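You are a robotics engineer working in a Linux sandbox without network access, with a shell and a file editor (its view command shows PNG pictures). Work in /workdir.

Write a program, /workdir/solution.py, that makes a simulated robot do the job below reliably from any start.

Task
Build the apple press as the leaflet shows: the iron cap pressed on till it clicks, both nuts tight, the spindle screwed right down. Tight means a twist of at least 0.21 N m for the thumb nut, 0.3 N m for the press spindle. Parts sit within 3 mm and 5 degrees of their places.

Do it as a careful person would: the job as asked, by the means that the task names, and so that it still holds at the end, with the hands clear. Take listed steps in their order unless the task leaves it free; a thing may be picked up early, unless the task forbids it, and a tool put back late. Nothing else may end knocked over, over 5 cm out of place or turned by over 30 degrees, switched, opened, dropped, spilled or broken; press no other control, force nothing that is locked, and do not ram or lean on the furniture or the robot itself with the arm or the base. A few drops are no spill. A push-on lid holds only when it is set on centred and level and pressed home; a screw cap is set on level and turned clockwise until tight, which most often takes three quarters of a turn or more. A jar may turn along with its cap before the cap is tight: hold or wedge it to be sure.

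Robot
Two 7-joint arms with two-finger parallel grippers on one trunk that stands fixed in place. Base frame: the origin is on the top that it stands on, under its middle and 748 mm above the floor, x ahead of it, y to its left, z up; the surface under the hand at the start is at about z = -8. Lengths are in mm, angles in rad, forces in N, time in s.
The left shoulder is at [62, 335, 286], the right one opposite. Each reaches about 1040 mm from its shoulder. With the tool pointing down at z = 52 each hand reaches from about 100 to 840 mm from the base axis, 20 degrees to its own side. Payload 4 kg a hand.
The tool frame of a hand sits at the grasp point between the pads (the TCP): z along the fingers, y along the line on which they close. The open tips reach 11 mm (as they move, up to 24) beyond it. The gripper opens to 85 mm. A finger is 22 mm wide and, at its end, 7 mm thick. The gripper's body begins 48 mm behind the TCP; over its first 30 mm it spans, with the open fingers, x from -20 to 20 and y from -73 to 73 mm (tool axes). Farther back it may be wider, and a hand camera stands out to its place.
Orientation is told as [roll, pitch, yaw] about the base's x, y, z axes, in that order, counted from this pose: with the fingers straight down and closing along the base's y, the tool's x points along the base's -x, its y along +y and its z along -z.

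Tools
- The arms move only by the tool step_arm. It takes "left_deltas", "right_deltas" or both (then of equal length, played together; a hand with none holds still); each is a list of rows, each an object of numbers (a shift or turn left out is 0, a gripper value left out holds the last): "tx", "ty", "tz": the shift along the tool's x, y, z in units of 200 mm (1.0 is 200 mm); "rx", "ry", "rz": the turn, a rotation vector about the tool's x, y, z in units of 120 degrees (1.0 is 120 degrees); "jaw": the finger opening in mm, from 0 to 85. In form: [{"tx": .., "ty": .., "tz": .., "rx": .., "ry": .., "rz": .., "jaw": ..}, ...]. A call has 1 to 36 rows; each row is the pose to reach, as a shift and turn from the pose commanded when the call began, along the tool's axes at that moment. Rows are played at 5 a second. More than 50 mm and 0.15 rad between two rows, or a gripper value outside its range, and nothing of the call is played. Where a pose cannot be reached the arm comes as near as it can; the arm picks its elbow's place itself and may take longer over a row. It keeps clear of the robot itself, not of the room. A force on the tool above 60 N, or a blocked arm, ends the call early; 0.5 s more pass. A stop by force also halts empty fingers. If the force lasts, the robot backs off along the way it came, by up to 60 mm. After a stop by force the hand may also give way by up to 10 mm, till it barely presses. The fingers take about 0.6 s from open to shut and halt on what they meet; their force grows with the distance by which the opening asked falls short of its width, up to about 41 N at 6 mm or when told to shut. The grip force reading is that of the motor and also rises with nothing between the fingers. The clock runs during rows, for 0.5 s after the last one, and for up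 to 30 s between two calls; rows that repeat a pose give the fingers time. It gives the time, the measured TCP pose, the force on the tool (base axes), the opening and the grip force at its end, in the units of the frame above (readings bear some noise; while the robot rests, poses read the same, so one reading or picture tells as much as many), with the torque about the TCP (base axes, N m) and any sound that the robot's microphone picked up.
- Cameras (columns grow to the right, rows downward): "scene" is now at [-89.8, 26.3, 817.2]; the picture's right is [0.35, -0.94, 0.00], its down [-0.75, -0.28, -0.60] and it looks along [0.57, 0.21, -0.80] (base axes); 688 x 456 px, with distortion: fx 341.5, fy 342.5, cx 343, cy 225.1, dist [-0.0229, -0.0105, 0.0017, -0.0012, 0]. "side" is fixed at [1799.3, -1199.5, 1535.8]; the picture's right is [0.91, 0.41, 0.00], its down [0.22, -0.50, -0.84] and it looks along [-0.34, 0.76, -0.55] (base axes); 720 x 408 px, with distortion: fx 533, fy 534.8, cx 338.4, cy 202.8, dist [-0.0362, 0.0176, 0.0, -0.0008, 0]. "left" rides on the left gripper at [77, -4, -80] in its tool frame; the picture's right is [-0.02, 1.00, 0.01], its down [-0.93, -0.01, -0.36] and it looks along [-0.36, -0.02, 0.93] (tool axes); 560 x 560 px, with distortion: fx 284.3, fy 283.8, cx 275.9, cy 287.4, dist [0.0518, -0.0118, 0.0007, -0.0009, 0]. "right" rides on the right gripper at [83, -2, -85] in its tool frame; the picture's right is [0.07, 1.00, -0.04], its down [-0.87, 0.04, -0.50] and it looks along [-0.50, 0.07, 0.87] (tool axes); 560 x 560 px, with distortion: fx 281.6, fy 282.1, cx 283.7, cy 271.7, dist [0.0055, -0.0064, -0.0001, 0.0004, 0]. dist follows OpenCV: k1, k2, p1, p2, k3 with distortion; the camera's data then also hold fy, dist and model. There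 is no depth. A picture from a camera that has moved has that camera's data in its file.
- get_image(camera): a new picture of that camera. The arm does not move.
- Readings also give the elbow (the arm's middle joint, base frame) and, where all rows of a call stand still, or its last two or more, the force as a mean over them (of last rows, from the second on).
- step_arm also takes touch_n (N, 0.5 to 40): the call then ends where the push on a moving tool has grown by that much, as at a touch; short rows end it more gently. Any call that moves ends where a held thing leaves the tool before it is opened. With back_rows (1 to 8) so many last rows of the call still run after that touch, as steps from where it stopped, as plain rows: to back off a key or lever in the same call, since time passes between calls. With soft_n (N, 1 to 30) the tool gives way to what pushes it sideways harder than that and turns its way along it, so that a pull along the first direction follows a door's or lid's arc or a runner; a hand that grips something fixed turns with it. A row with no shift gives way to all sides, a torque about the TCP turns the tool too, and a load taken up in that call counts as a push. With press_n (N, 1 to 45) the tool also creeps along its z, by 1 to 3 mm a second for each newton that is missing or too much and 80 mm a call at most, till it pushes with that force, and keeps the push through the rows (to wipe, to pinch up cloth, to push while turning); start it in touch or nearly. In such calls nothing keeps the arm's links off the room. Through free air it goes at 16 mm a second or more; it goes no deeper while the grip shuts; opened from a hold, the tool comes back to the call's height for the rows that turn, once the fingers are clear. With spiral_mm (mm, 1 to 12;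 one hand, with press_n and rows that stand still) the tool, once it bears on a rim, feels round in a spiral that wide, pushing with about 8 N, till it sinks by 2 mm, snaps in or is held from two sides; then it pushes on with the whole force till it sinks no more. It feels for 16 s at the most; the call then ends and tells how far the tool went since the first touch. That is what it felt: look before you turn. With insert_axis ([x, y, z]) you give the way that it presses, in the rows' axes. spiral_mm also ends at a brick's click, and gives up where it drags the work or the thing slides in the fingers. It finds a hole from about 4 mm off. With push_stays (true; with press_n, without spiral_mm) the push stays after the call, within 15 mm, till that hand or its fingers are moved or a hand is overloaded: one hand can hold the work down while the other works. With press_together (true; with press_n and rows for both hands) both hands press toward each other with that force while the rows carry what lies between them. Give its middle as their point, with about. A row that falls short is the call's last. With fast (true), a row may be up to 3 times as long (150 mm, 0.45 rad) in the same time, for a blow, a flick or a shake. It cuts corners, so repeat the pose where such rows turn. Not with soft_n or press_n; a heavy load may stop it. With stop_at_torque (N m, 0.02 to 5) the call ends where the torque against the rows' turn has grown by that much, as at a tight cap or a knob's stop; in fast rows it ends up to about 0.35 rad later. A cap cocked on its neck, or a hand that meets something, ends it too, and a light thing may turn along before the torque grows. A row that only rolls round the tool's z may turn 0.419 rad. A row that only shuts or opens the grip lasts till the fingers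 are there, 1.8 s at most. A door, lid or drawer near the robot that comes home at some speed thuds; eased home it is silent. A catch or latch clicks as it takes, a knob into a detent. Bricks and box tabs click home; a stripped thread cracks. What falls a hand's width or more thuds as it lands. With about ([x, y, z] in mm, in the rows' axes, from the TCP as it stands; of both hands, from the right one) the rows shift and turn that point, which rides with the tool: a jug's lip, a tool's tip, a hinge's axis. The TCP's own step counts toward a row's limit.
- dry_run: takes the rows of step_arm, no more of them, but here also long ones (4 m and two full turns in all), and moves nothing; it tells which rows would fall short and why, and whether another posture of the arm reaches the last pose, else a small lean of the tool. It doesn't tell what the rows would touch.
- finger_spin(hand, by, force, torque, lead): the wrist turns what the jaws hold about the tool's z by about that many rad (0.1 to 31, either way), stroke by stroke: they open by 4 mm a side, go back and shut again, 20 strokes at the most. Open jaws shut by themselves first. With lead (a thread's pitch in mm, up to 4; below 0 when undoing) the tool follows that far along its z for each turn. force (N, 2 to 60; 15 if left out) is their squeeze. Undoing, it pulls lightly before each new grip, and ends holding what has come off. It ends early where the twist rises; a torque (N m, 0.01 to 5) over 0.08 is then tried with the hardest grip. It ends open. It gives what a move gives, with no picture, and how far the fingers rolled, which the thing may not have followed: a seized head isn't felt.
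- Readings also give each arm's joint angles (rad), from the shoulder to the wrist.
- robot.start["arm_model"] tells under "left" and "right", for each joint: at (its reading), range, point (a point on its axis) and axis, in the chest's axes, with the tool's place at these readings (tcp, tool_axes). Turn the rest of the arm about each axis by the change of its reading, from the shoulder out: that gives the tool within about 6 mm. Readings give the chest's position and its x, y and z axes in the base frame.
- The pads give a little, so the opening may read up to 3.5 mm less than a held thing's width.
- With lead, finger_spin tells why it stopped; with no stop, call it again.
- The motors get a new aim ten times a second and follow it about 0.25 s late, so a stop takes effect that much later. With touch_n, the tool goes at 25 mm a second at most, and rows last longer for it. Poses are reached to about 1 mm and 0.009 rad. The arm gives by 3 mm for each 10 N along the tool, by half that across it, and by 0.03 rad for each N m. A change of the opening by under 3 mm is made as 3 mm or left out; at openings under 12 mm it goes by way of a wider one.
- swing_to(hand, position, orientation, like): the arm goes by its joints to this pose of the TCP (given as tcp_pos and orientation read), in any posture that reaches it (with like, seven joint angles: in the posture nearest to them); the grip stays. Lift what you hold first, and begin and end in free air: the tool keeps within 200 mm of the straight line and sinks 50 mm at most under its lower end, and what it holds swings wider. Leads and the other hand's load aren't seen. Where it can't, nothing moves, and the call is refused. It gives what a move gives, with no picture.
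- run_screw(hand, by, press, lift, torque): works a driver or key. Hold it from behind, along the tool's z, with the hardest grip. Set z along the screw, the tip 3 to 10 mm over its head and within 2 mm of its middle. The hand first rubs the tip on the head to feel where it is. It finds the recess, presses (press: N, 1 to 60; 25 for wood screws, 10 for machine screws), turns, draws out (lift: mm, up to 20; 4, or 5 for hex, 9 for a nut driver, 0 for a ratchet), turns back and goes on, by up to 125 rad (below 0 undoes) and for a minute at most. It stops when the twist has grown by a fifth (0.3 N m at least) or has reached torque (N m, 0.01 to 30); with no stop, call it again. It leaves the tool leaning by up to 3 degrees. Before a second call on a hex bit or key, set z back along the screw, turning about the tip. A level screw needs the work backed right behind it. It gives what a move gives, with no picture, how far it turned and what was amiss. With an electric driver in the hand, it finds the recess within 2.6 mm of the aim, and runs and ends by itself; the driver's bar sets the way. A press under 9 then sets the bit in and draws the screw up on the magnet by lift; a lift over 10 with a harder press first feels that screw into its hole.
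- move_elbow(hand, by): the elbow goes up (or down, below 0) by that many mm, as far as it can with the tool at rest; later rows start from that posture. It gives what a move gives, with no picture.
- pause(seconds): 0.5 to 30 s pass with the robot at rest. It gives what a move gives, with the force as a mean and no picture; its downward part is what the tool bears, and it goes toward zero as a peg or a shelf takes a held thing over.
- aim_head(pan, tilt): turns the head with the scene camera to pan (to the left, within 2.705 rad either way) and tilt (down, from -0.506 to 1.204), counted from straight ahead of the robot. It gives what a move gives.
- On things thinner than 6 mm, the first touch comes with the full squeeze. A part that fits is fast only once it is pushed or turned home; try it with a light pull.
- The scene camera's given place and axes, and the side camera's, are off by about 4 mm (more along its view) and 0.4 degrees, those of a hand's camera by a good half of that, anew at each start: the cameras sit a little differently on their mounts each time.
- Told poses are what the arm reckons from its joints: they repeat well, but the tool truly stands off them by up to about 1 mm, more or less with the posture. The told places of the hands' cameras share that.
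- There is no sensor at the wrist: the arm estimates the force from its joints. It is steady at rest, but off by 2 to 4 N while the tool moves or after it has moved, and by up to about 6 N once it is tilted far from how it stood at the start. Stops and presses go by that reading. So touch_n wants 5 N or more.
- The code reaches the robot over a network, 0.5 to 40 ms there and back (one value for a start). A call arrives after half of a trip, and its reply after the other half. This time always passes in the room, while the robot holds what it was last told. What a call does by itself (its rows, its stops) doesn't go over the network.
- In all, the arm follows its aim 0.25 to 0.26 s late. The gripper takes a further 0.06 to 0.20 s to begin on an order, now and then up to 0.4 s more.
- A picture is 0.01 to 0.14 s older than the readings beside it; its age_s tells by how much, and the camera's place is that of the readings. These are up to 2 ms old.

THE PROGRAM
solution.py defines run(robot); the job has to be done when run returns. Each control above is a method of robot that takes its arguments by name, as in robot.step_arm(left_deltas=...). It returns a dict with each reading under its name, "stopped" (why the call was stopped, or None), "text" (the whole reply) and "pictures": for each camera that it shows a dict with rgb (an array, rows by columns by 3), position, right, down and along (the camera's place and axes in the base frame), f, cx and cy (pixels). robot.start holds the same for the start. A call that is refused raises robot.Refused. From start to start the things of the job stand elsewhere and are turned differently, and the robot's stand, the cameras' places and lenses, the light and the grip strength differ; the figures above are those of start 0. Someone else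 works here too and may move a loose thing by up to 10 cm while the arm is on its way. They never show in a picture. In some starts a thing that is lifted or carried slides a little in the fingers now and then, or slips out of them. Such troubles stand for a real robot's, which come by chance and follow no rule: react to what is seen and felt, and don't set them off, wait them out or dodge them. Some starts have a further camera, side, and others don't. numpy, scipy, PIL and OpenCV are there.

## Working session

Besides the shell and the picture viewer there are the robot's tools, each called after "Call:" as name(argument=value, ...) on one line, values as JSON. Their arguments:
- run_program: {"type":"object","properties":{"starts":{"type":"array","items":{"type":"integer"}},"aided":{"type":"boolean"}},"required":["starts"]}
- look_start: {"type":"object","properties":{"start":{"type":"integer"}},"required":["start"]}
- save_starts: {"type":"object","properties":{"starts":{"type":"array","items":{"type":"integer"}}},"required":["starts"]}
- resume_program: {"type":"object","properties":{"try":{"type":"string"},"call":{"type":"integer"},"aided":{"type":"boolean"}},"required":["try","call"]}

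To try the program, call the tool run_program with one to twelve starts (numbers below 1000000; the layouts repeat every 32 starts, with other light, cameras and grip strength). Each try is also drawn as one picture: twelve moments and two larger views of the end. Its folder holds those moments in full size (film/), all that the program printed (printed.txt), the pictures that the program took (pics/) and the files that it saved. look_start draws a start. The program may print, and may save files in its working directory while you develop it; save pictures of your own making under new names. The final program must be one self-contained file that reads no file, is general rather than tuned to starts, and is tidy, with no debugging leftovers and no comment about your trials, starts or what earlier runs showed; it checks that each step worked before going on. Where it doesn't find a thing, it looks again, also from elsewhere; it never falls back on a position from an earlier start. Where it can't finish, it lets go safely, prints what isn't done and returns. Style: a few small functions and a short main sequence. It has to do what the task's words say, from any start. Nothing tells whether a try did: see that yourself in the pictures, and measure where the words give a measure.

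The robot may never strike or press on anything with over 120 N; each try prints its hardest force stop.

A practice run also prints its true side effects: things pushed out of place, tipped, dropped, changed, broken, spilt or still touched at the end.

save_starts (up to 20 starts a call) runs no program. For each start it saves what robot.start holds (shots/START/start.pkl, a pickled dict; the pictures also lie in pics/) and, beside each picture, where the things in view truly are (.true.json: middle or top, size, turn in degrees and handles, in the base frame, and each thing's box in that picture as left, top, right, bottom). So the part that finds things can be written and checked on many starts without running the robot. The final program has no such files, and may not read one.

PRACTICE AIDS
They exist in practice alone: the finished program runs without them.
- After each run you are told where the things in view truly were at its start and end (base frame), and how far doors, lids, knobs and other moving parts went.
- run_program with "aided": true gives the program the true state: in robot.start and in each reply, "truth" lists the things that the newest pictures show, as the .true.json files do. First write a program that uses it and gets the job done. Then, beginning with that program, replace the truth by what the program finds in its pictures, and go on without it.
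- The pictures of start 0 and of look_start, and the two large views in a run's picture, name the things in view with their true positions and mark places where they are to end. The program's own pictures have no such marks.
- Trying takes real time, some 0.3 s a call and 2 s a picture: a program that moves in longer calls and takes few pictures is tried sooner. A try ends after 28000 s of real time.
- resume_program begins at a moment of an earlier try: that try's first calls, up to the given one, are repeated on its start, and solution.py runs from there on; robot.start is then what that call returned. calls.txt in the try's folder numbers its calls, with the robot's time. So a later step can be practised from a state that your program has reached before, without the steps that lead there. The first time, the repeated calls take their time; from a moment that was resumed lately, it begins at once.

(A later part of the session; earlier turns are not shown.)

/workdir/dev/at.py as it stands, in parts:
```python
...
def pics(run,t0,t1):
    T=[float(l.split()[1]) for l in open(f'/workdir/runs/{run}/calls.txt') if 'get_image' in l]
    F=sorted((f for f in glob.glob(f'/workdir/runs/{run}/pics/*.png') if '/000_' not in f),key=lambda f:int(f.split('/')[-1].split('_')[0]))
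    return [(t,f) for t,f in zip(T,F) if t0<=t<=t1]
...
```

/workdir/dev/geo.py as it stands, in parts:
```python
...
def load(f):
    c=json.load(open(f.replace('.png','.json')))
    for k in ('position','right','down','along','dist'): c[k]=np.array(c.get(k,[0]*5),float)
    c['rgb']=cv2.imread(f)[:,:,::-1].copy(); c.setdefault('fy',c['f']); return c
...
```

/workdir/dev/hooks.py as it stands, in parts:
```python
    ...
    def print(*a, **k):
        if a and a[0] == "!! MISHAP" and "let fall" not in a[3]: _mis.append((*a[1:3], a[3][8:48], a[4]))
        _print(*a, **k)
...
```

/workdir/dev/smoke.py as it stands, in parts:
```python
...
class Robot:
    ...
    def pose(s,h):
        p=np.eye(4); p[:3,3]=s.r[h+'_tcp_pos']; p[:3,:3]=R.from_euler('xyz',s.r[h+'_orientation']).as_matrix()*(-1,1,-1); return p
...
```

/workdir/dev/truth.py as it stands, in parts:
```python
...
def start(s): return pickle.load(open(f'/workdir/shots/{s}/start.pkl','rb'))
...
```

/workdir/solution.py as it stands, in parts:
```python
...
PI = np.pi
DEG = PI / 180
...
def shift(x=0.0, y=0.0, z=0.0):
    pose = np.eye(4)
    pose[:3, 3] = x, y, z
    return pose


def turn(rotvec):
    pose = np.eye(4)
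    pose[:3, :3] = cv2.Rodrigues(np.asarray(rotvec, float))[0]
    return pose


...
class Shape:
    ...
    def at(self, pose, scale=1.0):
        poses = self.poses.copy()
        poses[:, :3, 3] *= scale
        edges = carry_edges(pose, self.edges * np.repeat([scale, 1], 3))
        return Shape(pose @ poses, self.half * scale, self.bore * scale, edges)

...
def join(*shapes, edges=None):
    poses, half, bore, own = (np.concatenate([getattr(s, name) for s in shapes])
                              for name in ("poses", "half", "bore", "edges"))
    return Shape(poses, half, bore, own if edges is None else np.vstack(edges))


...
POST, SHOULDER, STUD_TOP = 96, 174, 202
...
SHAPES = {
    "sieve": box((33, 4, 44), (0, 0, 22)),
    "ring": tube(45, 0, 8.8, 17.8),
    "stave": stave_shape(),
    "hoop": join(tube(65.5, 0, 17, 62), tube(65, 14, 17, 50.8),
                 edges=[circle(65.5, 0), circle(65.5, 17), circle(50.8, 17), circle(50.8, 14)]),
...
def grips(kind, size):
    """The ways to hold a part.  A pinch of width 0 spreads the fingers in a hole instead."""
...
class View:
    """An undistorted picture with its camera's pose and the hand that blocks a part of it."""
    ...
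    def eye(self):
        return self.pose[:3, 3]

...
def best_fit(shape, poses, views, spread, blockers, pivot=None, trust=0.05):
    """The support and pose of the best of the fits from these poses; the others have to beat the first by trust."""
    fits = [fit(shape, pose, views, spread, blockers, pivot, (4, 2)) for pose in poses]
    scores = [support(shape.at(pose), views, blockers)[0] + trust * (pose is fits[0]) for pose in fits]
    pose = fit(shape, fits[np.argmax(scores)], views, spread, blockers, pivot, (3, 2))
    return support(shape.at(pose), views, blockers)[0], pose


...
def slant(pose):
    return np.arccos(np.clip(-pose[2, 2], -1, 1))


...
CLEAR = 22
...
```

Call:
resume_program(try="039_start156", call=798)

```text
start 156: the program ran to its end; ended at 1352 s after 8 calls; force stops 0; side effects: press spindle is still touched; picture: runs/040_start156/film.png
truly, at the start (base frame, mm): oak stave middle [555.0, -131.0, 64.0], turned -105.0 degrees; oak stave middle [576.0, -98.0, 64.0], turned -89.0 degrees; oak stave middle [577.0, -52.0, 64.0], turned -92.0 degrees; oak stave middle [578.0, -6.0, 64.0], turned -92.0 degrees; oak stave middle [580.0, 39.0, 64.0], turned -92.0 degrees; oak stave middle [470.0, -140.0, 64.0], turned -92.0 degrees; oak stave middle [471.0, -94.0, 64.0], turned -92.0 degrees; oak stave middle [445.0, -56.0, 64.0], turned -104.0 degrees; oak stave middle [455.0, -11.0, 64.0], turned -90.0 degrees; oak stave middle [475.0, 43.0, 64.0], turned -92.0 degrees; drain ring middle [628.0, 383.0, 11.0], turned 7.0 degrees; spout sieve middle [682.0, 320.0, 28.0], turned -92.0 degrees; basket hoop middle [475.0, 438.0, 15.0], turned 30.0 degrees; wooden plunger middle [376.0, 546.0, 61.0], turned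 20.0 degrees; cross beam middle [669.0, -67.0, 17.0], turned -103.0 degrees; iron cap middle [686.0, 516.0, 14.0], turned 145.0 degrees
truly, at the end (base frame, mm): oak stave middle [562.0, 178.0, 91.0], turned 53.0 degrees; oak stave middle [564.0, 241.0, 91.0], turned 124.0 degrees; oak stave middle [501.0, 161.0, 91.0], turned 160.0 degrees; oak stave middle [475.0, 181.0, 91.0], turned 124.0 degrees; oak stave middle [478.0, 244.0, 91.0], turned 52.0 degrees; oak stave middle [573.0, 209.0, 91.0], turned -92.0 degrees; oak stave middle [534.0, 160.0, 91.0], turned -164.0 degrees; oak stave middle [538.0, 262.0, 91.0], turned -20.0 degrees; oak stave middle [505.0, 262.0, 91.0], turned 16.0 degrees; oak stave middle [466.0, 213.0, 91.0], turned 88.0 degrees; drain ring middle [521.0, 211.0, 39.0], turned 5.0 degrees; spout sieve middle [607.0, 209.0, 56.0], turned -92.0 degrees; basket hoop middle [519.0, 211.0, 143.0], turned -20.0 degrees; wooden plunger middle [521.0, 212.0, 101.0], turned 75.0 degrees; cross beam middle [520.0, 210.0, 190.0], turned -91.0 degrees; iron cap middle [521.0, 212.0, 157.0], turned 72.0 degrees
left 1344.1 stopped in row 5 (left hand): the torque grew by the amount asked; the commanded pose is now the measured one [517.8, 211.1, 255.3] [0.007, 0.001, 2.566] [0.16, -0.19, -0.37] [-1.4, -1.2, 1.9] 21.8 0.246 []
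left 1345.1 None [517.8, 211.1, 255.3] [0.005, 0.002, 2.566] [0.16, -0.17, -0.39] [-1.9, -0.4, 1.7] 21.8 0.244 []
left 1346.1 None [517.8, 211.0, 255.3] [0.005, 0.002, 2.566] [0.18, -0.2, -0.38] [-1.9, 0.0, 1.5] 21.8 0.244 []
left 1347.2 None [517.8, 211.0, 255.3] [0.005, 0.002, 2.566] [0.15, -0.17, -0.37] [-2.0, -0.1, 1.6] 21.8 0.244 []
left 1347.9 None [518.1, 210.8, 255.3] [0.005, 0.002, 2.503] [-0.04, -0.13, 0.88] [-1.1, -1.2, 2.0] 22.1 0.302 []
left 1349.0 None [518.1, 210.8, 255.3] [0.005, 0.002, 2.503] [-0.05, -0.12, 0.94] [-0.9, -1.3, 2.1] 22.1 0.302 []
left 1350.0 None [518.1, 210.8, 255.3] [0.005, 0.002, 2.503] [-0.08, -0.13, 0.91] [-0.9, -1.3, 2.2] 22.1 0.302 []
left 1351.0 None [518.1, 210.8, 255.3] [0.005, 0.002, 2.501] [-0.05, -0.13, 0.89] [-0.8, -1.3, 2.2] 22.1 0.304 []
left 1352.1 None [518.1, 210.8, 255.3] [0.005, 0.002, 2.501] [-0.07, -0.13, 0.9] [-0.8, -1.2, 2.2] 22.1 0.304 []
```

```bash
cd /workdir; cp dev/solution_037.py solution.py
```

```text
(no output)
```

```bash
cd /workdir; cmp solution.py dev/solution_037.py && echo restored; cd dev; cat at.py S.py | head -60; ls ../runs/039_start156/pics | tail -4; ls ../runs/039_start156/pics | head -6; cat $(ls ../runs/039_start156/pics/*.json | tail -1)
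```

```text
restored
# at.py RUN t0 t1 [x0,y0,x1,y1] [scale] [cols]: the pictures taken between two times -> view/a.png
import sys,glob,cv2
sys.path.insert(0,'/workdir/dev')
from mont import mont
def pics(run,t0,t1):
    T=[float(l.split()[1]) for l in open(f'/workdir/runs/{run}/calls.txt') if 'get_image' in l]
    F=sorted((f for f in glob.glob(f'/workdir/runs/{run}/pics/*.png') if '/000_' not in f),key=lambda f:int(f.split('/')[-1].split('_')[0]))
    return [(t,f) for t,f in zip(T,F) if t0<=t<=t1]
if __name__=='__main__':
    a=sys.argv[1:]+[None]*3; P=pics(a[0],float(a[1]),float(a[2])); x0,y0,x1,y1=map(int,(a[3] or '0,0,560,560').split(','))
    mont([cv2.imread(f)[y0:y1,x0:x1] for t,f in P],'/workdir/view/a.png',int(a[5] or 4),float(a[4] or .7),labels=[f"{t} {f.split('/')[-1]}" for t,f in P])
import glob,sys,time,pickle
sys.path.insert(0,'/workdir/dev')
for _f in sorted(glob.glob('/workdir/'+__import__('os').environ.get('SRC','src')+'/*.py')): exec(compile(open(_f).read(),_f,'exec'))
from geo import load
from mont import mont
from truth import truth,start
np.set_printoptions(suppress=True,linewidth=170,precision=2)
def overlay(view,shapes,size=300,blockers=None,pad=10,full=False):
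    E=np.vstack([view.edges_of(s,blockers) for s in shapes]); uv=view.pixels(E[:,:3])
    if full or not len(uv): lo=np.zeros(2); k=size/view.size.max()
    else: lo=uv.min(0)-pad; k=size/(uv.max(0)+pad-lo).max()
    im=cv2.warpAffine(np.clip(view.image[:,:,::-1],0,255).astype(np.uint8),np.array([[k,0,-k*lo[0]],[0,k,-k*lo[1]]]),(size,size),flags=cv2.INTER_CUBIC)
    for a in np.round((uv-lo)*k).astype(int):
        if k>1.5: cv2.circle(im,tuple(a),1,(255,0,0),-1)
        else: im[min(a[1],size-1),min(a[0],size-1)]=(255,60,0)
    return im
del run
exec(open('/workdir/dev/hooks.py').read())
def unpack(d):
    v=View(d['picture']); v.pose=d['pose']; v.hand=d['hand'] and Shape(**d['hand']); return v
class FakeRobot:
    def __init__(s,n): s.start=start(n%32)
def bench_of(run):
    n=int(run.rstrip('/').split('start')[-1]); d=pickle.load(open(f'/workdir/runs/{run}/survey.pkl','rb'))
    b=Bench(FakeRobot(n)); b.press,b.size,b.views=d['press'],d['size'],[unpack(v) for v in d['views']]; b.n=n
    b.board=d.get('board',b.press); b.saved=d.get('parts')
    return b
import json
from PIL import Image
def pic(run,n):
    f=glob.glob(f'/workdir/runs/{run}/pics/{int(n):03d}_*.png')[0]
    d=json.load(open(f[:-3]+'json')); d['rgb']=np.array(Image.open(f).convert('RGB'))
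    return View(d,pickle.load(open(f'/workdir/runs/{run}/survey.pkl','rb'))['errors']['right' in f])
844_left.json
844_left.png
856_left.json
856_left.png
000_left.json
000_left.png
000_right.json
000_right.png
000_scene.json
000_scene.png
{"position": [581.4, 161.2, 361.6], "right": [-0.6475, -0.7603, 0.0519], "down": [-0.6988, 0.6196, 0.3575], "along": [-0.3039, 0.1952, -0.9325], "f": 319.2, "cx": 293.5, "cy": 286.6, "fy": 319.4, "dist": [-0.0135, -0.0051, -0.0009, 0.0005, 0], "model": "radial", "age_s": 0.096}
```

```bash
cd /workdir/dev; cat > t68.py <<'EOF'
# how high the spindle ends over its nominal seat, measured against the beam in the last picture
from S import *
from at import pics
T={150:(485,9,177,36,-45),151:(530,-34,179,33,-43),152:(484,171,192,43,97),153:(509,212,185,40,-90),154:(493,-28,184,34,132),155:(473,184,187,37,-85),156:(520,210,190,39,-91),158:(534,91,191,41,91),160:(475,261,183,35,-85),161:(448,252,189,41,89),162:(487,-21,181,36,-44),163:(432,188,184,37,-86),164:(509,109,190,42,-93)}
for n,(x,y,z,ring,a) in T.items():
    r=glob.glob(f'/workdir/runs/03[89]_start{n}')[0].split('/')[-1]
    f=pics(r,0,1e5)[-1][1]; d=json.load(open(f[:-3]+'json')); d['rgb']=np.array(Image.open(f).convert('RGB')); v=View(d)
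    size=(z-ring)/152.6
    top=join(SHAPES['beam'],*(SHAPES['nut'].at(shift(s*POST,0,14)) for s in (1,-1))).at(np.eye(4),size)
    bs,bp=best_fit(top,[shift(x,y,z-11*size)@turn(Z*a*DEG)],[v],(2,2,0.1,.003,.003,.02),None)
    sp=SHAPES['spindle'].at(np.eye(4),size); seat=shift(*bp[:3,3])@shift(z=(158.6-SHOULDER)*size)
    ss,p=best_fit(sp,[shift(z=h)@seat@turn(Z*k) for k in np.arange(0,PI,.13) for h in (0,3)],[v],(.5,.5,3,.004,.004,.06),top.at(bp))
    print(n,round(size,3),round(bs,2),round(ss,2),(p-seat)[:3,3].round(1),flush=True)
EOF
timeout 200 python3 t68.py; cmp ../solution.py solution_037.py && echo same
```

```text
150 0.924 0.5 0.62 [ 0.2 -0.2  1.9]
151 0.957 0.51 0.61 [ 0.7 -0.3  0.8]
152 0.976 0.47 0.62 [ 0.5 -0.4  3. ]
153 0.95 0.48 0.6 [ 0.1 -0.1  1.3]
154 0.983 0.53 0.62 [-0.1 -0.3 -0.1]
155 0.983 0.14 0.44 [-0.2 -0.1 -4.1]
156 0.99 0.24 0.41 [-1.1  0.  -2.2]
158 0.983 0.52 0.66 [-0.3 -0.5  0.9]
160 0.97 0.61 0.63 [ 0.2 -0.1  0.5]
161 0.97 0.41 0.64 [-0.1  0.1  1.6]
162 0.95 0.31 0.64 [ 0.6 -0.9  4.5]
163 0.963 0.53 0.64 [0.1 0.1 0.5]
164 0.97 0.41 0.61 [-0.4 -0.8  2.9]
same
```

```bash
cd /workdir/dev; cat > t69.py <<'EOF'
from S import *
from at import pics
exec([l for l in open('t68.py') if l.startswith('T=')][0])
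for n,(x,y,z,ring,a) in T.items():
    R=glob.glob(f'/workdir/runs/03[89]_start{n}')[0]
    f=pics(R.split('/')[-1],0,1e5)[-1][1]; side='left' if 'left' in f else 'right'
    last=json.load(open(f[:-3]+'json')); first=json.load(open(f'{R}/pics/000_{side}.json')); s=start(n%32)
    over=first['position'][2]-s[side+'_tcp_pos'][2]; size=(z-ring)/152.6
    tcp=last['position'][2]-over-CLEAR
    grip=next(g for g in grips('spindle',size) if slant(g.pose)<.01)
    print(n,side,np.round(s[side+'_orientation'][:2],2),'tcp',round(tcp,1),'over seat',round(tcp-grip.pose[2,3]-(z+(158.6-185)*size),1))
EOF
timeout 100 python3 t69.py; cd ..; cmp solution.py dev/solution_037.py && cmp solution.py runs/039_start164/solution.py && echo "final = tested file"; grep -cE "open\(|pickle|truth|log\(\"|say\(" solution.py
```

```text
150 right [ 0. -0.] tcp 269.8 over seat 31.0
151 right [0. 0.] tcp 229.2 over seat -13.3
152 left [0. 0.] tcp 235.4 over seat -21.1
153 left [-0.  0.] tcp 168.6 over seat -79.6
154 right [-0.  0.] tcp 270.0 over seat 21.2
155 left [ 0. -0.] tcp 228.3 over seat -23.5
156 left [0. 0.] tcp 231.0 over seat -24.2
158 left [0. 0.] tcp 236.7 over seat -19.1
160 left [ 0. -0.] tcp 212.7 over seat -34.5
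161 left [ 0. -0.] tcp 251.0 over seat -2.2
162 right [ 0. -0.] tcp 218.6 over seat -25.6
163 left [ 0. -0.] tcp 296.3 over seat 48.5
164 left [ 0. -0.] tcp 221.0 over seat -33.2
final = tested file
0
```

Call:
save_starts(starts=[150,151,152,153,154,155,156,158,160,161,162,163,164])

```text
shots/150: start.pkl, pics/000_scene.true.json, pics/000_right.true.json, pics/000_left.true.json, pics/000_side.true.json
shots/151: start.pkl, pics/000_scene.true.json, pics/000_right.true.json, pics/000_left.true.json, pics/000_side.true.json
shots/152: start.pkl, pics/000_scene.true.json, pics/000_right.true.json, pics/000_left.true.json, pics/000_side.true.json
shots/153: start.pkl, pics/000_scene.true.json, pics/000_right.true.json, pics/000_left.true.json, pics/000_side.true.json
shots/154: start.pkl, pics/000_scene.true.json, pics/000_right.true.json, pics/000_left.true.json, pics/000_side.true.json
shots/155: start.pkl, pics/000_scene.true.json, pics/000_right.true.json, pics/000_left.true.json, pics/000_side.true.json
shots/156: start.pkl, pics/000_scene.true.json, pics/000_right.true.json, pics/000_left.true.json, pics/000_side.true.json
shots/158: start.pkl, pics/000_scene.true.json, pics/000_right.true.json, pics/000_left.true.json, pics/000_side.true.json
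shots/160: start.pkl, pics/000_scene.true.json, pics/000_right.true.json, pics/000_left.true.json, pics/000_side.true.json
shots/161: start.pkl, pics/000_scene.true.json, pics/000_right.true.json, pics/000_left.true.json, pics/000_side.true.json
shots/162: start.pkl, pics/000_scene.true.json, pics/000_right.true.json, pics/000_left.true.json, pics/000_side.true.json
shots/163: start.pkl, pics/000_scene.true.json, pics/000_right.true.json, pics/000_left.true.json, pics/000_side.true.json
shots/164: start.pkl, pics/000_scene.true.json, pics/000_right.true.json, pics/000_left.true.json, pics/000_side.true.json
```

```bash
cd /workdir/dev; sed -i "s|s=start(n%32)|s=pickle.load(open(f'/workdir/shots/{n}/start.pkl','rb'))|" t69.py; timeout 100 python3 t69.py
```

```text
150 right [0. 0.] tcp 238.4 over seat -0.4
151 right [ 0. -0.] tcp 242.0 over seat -0.5
152 left [0. 0.] tcp 257.5 over seat 1.0
153 left [0. 0.] tcp 248.2 over seat 0.0
154 right [ 0. -0.] tcp 249.4 over seat 0.6
155 left [0. 0.] tcp 250.8 over seat -1.0
156 left [ 0.01 -0.  ] tcp 256.1 over seat 0.9
158 left [0. 0.] tcp 257.8 over seat 2.0
160 left [0. 0.] tcp 246.5 over seat -0.7
161 left [0. 0.] tcp 254.0 over seat 0.8
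162 right [ 0. -0.] tcp 245.4 over seat 1.2
163 left [-0.  0.] tcp 245.8 over seat -2.0
164 left [0. 0.] tcp 255.1 over seat 0.9
```

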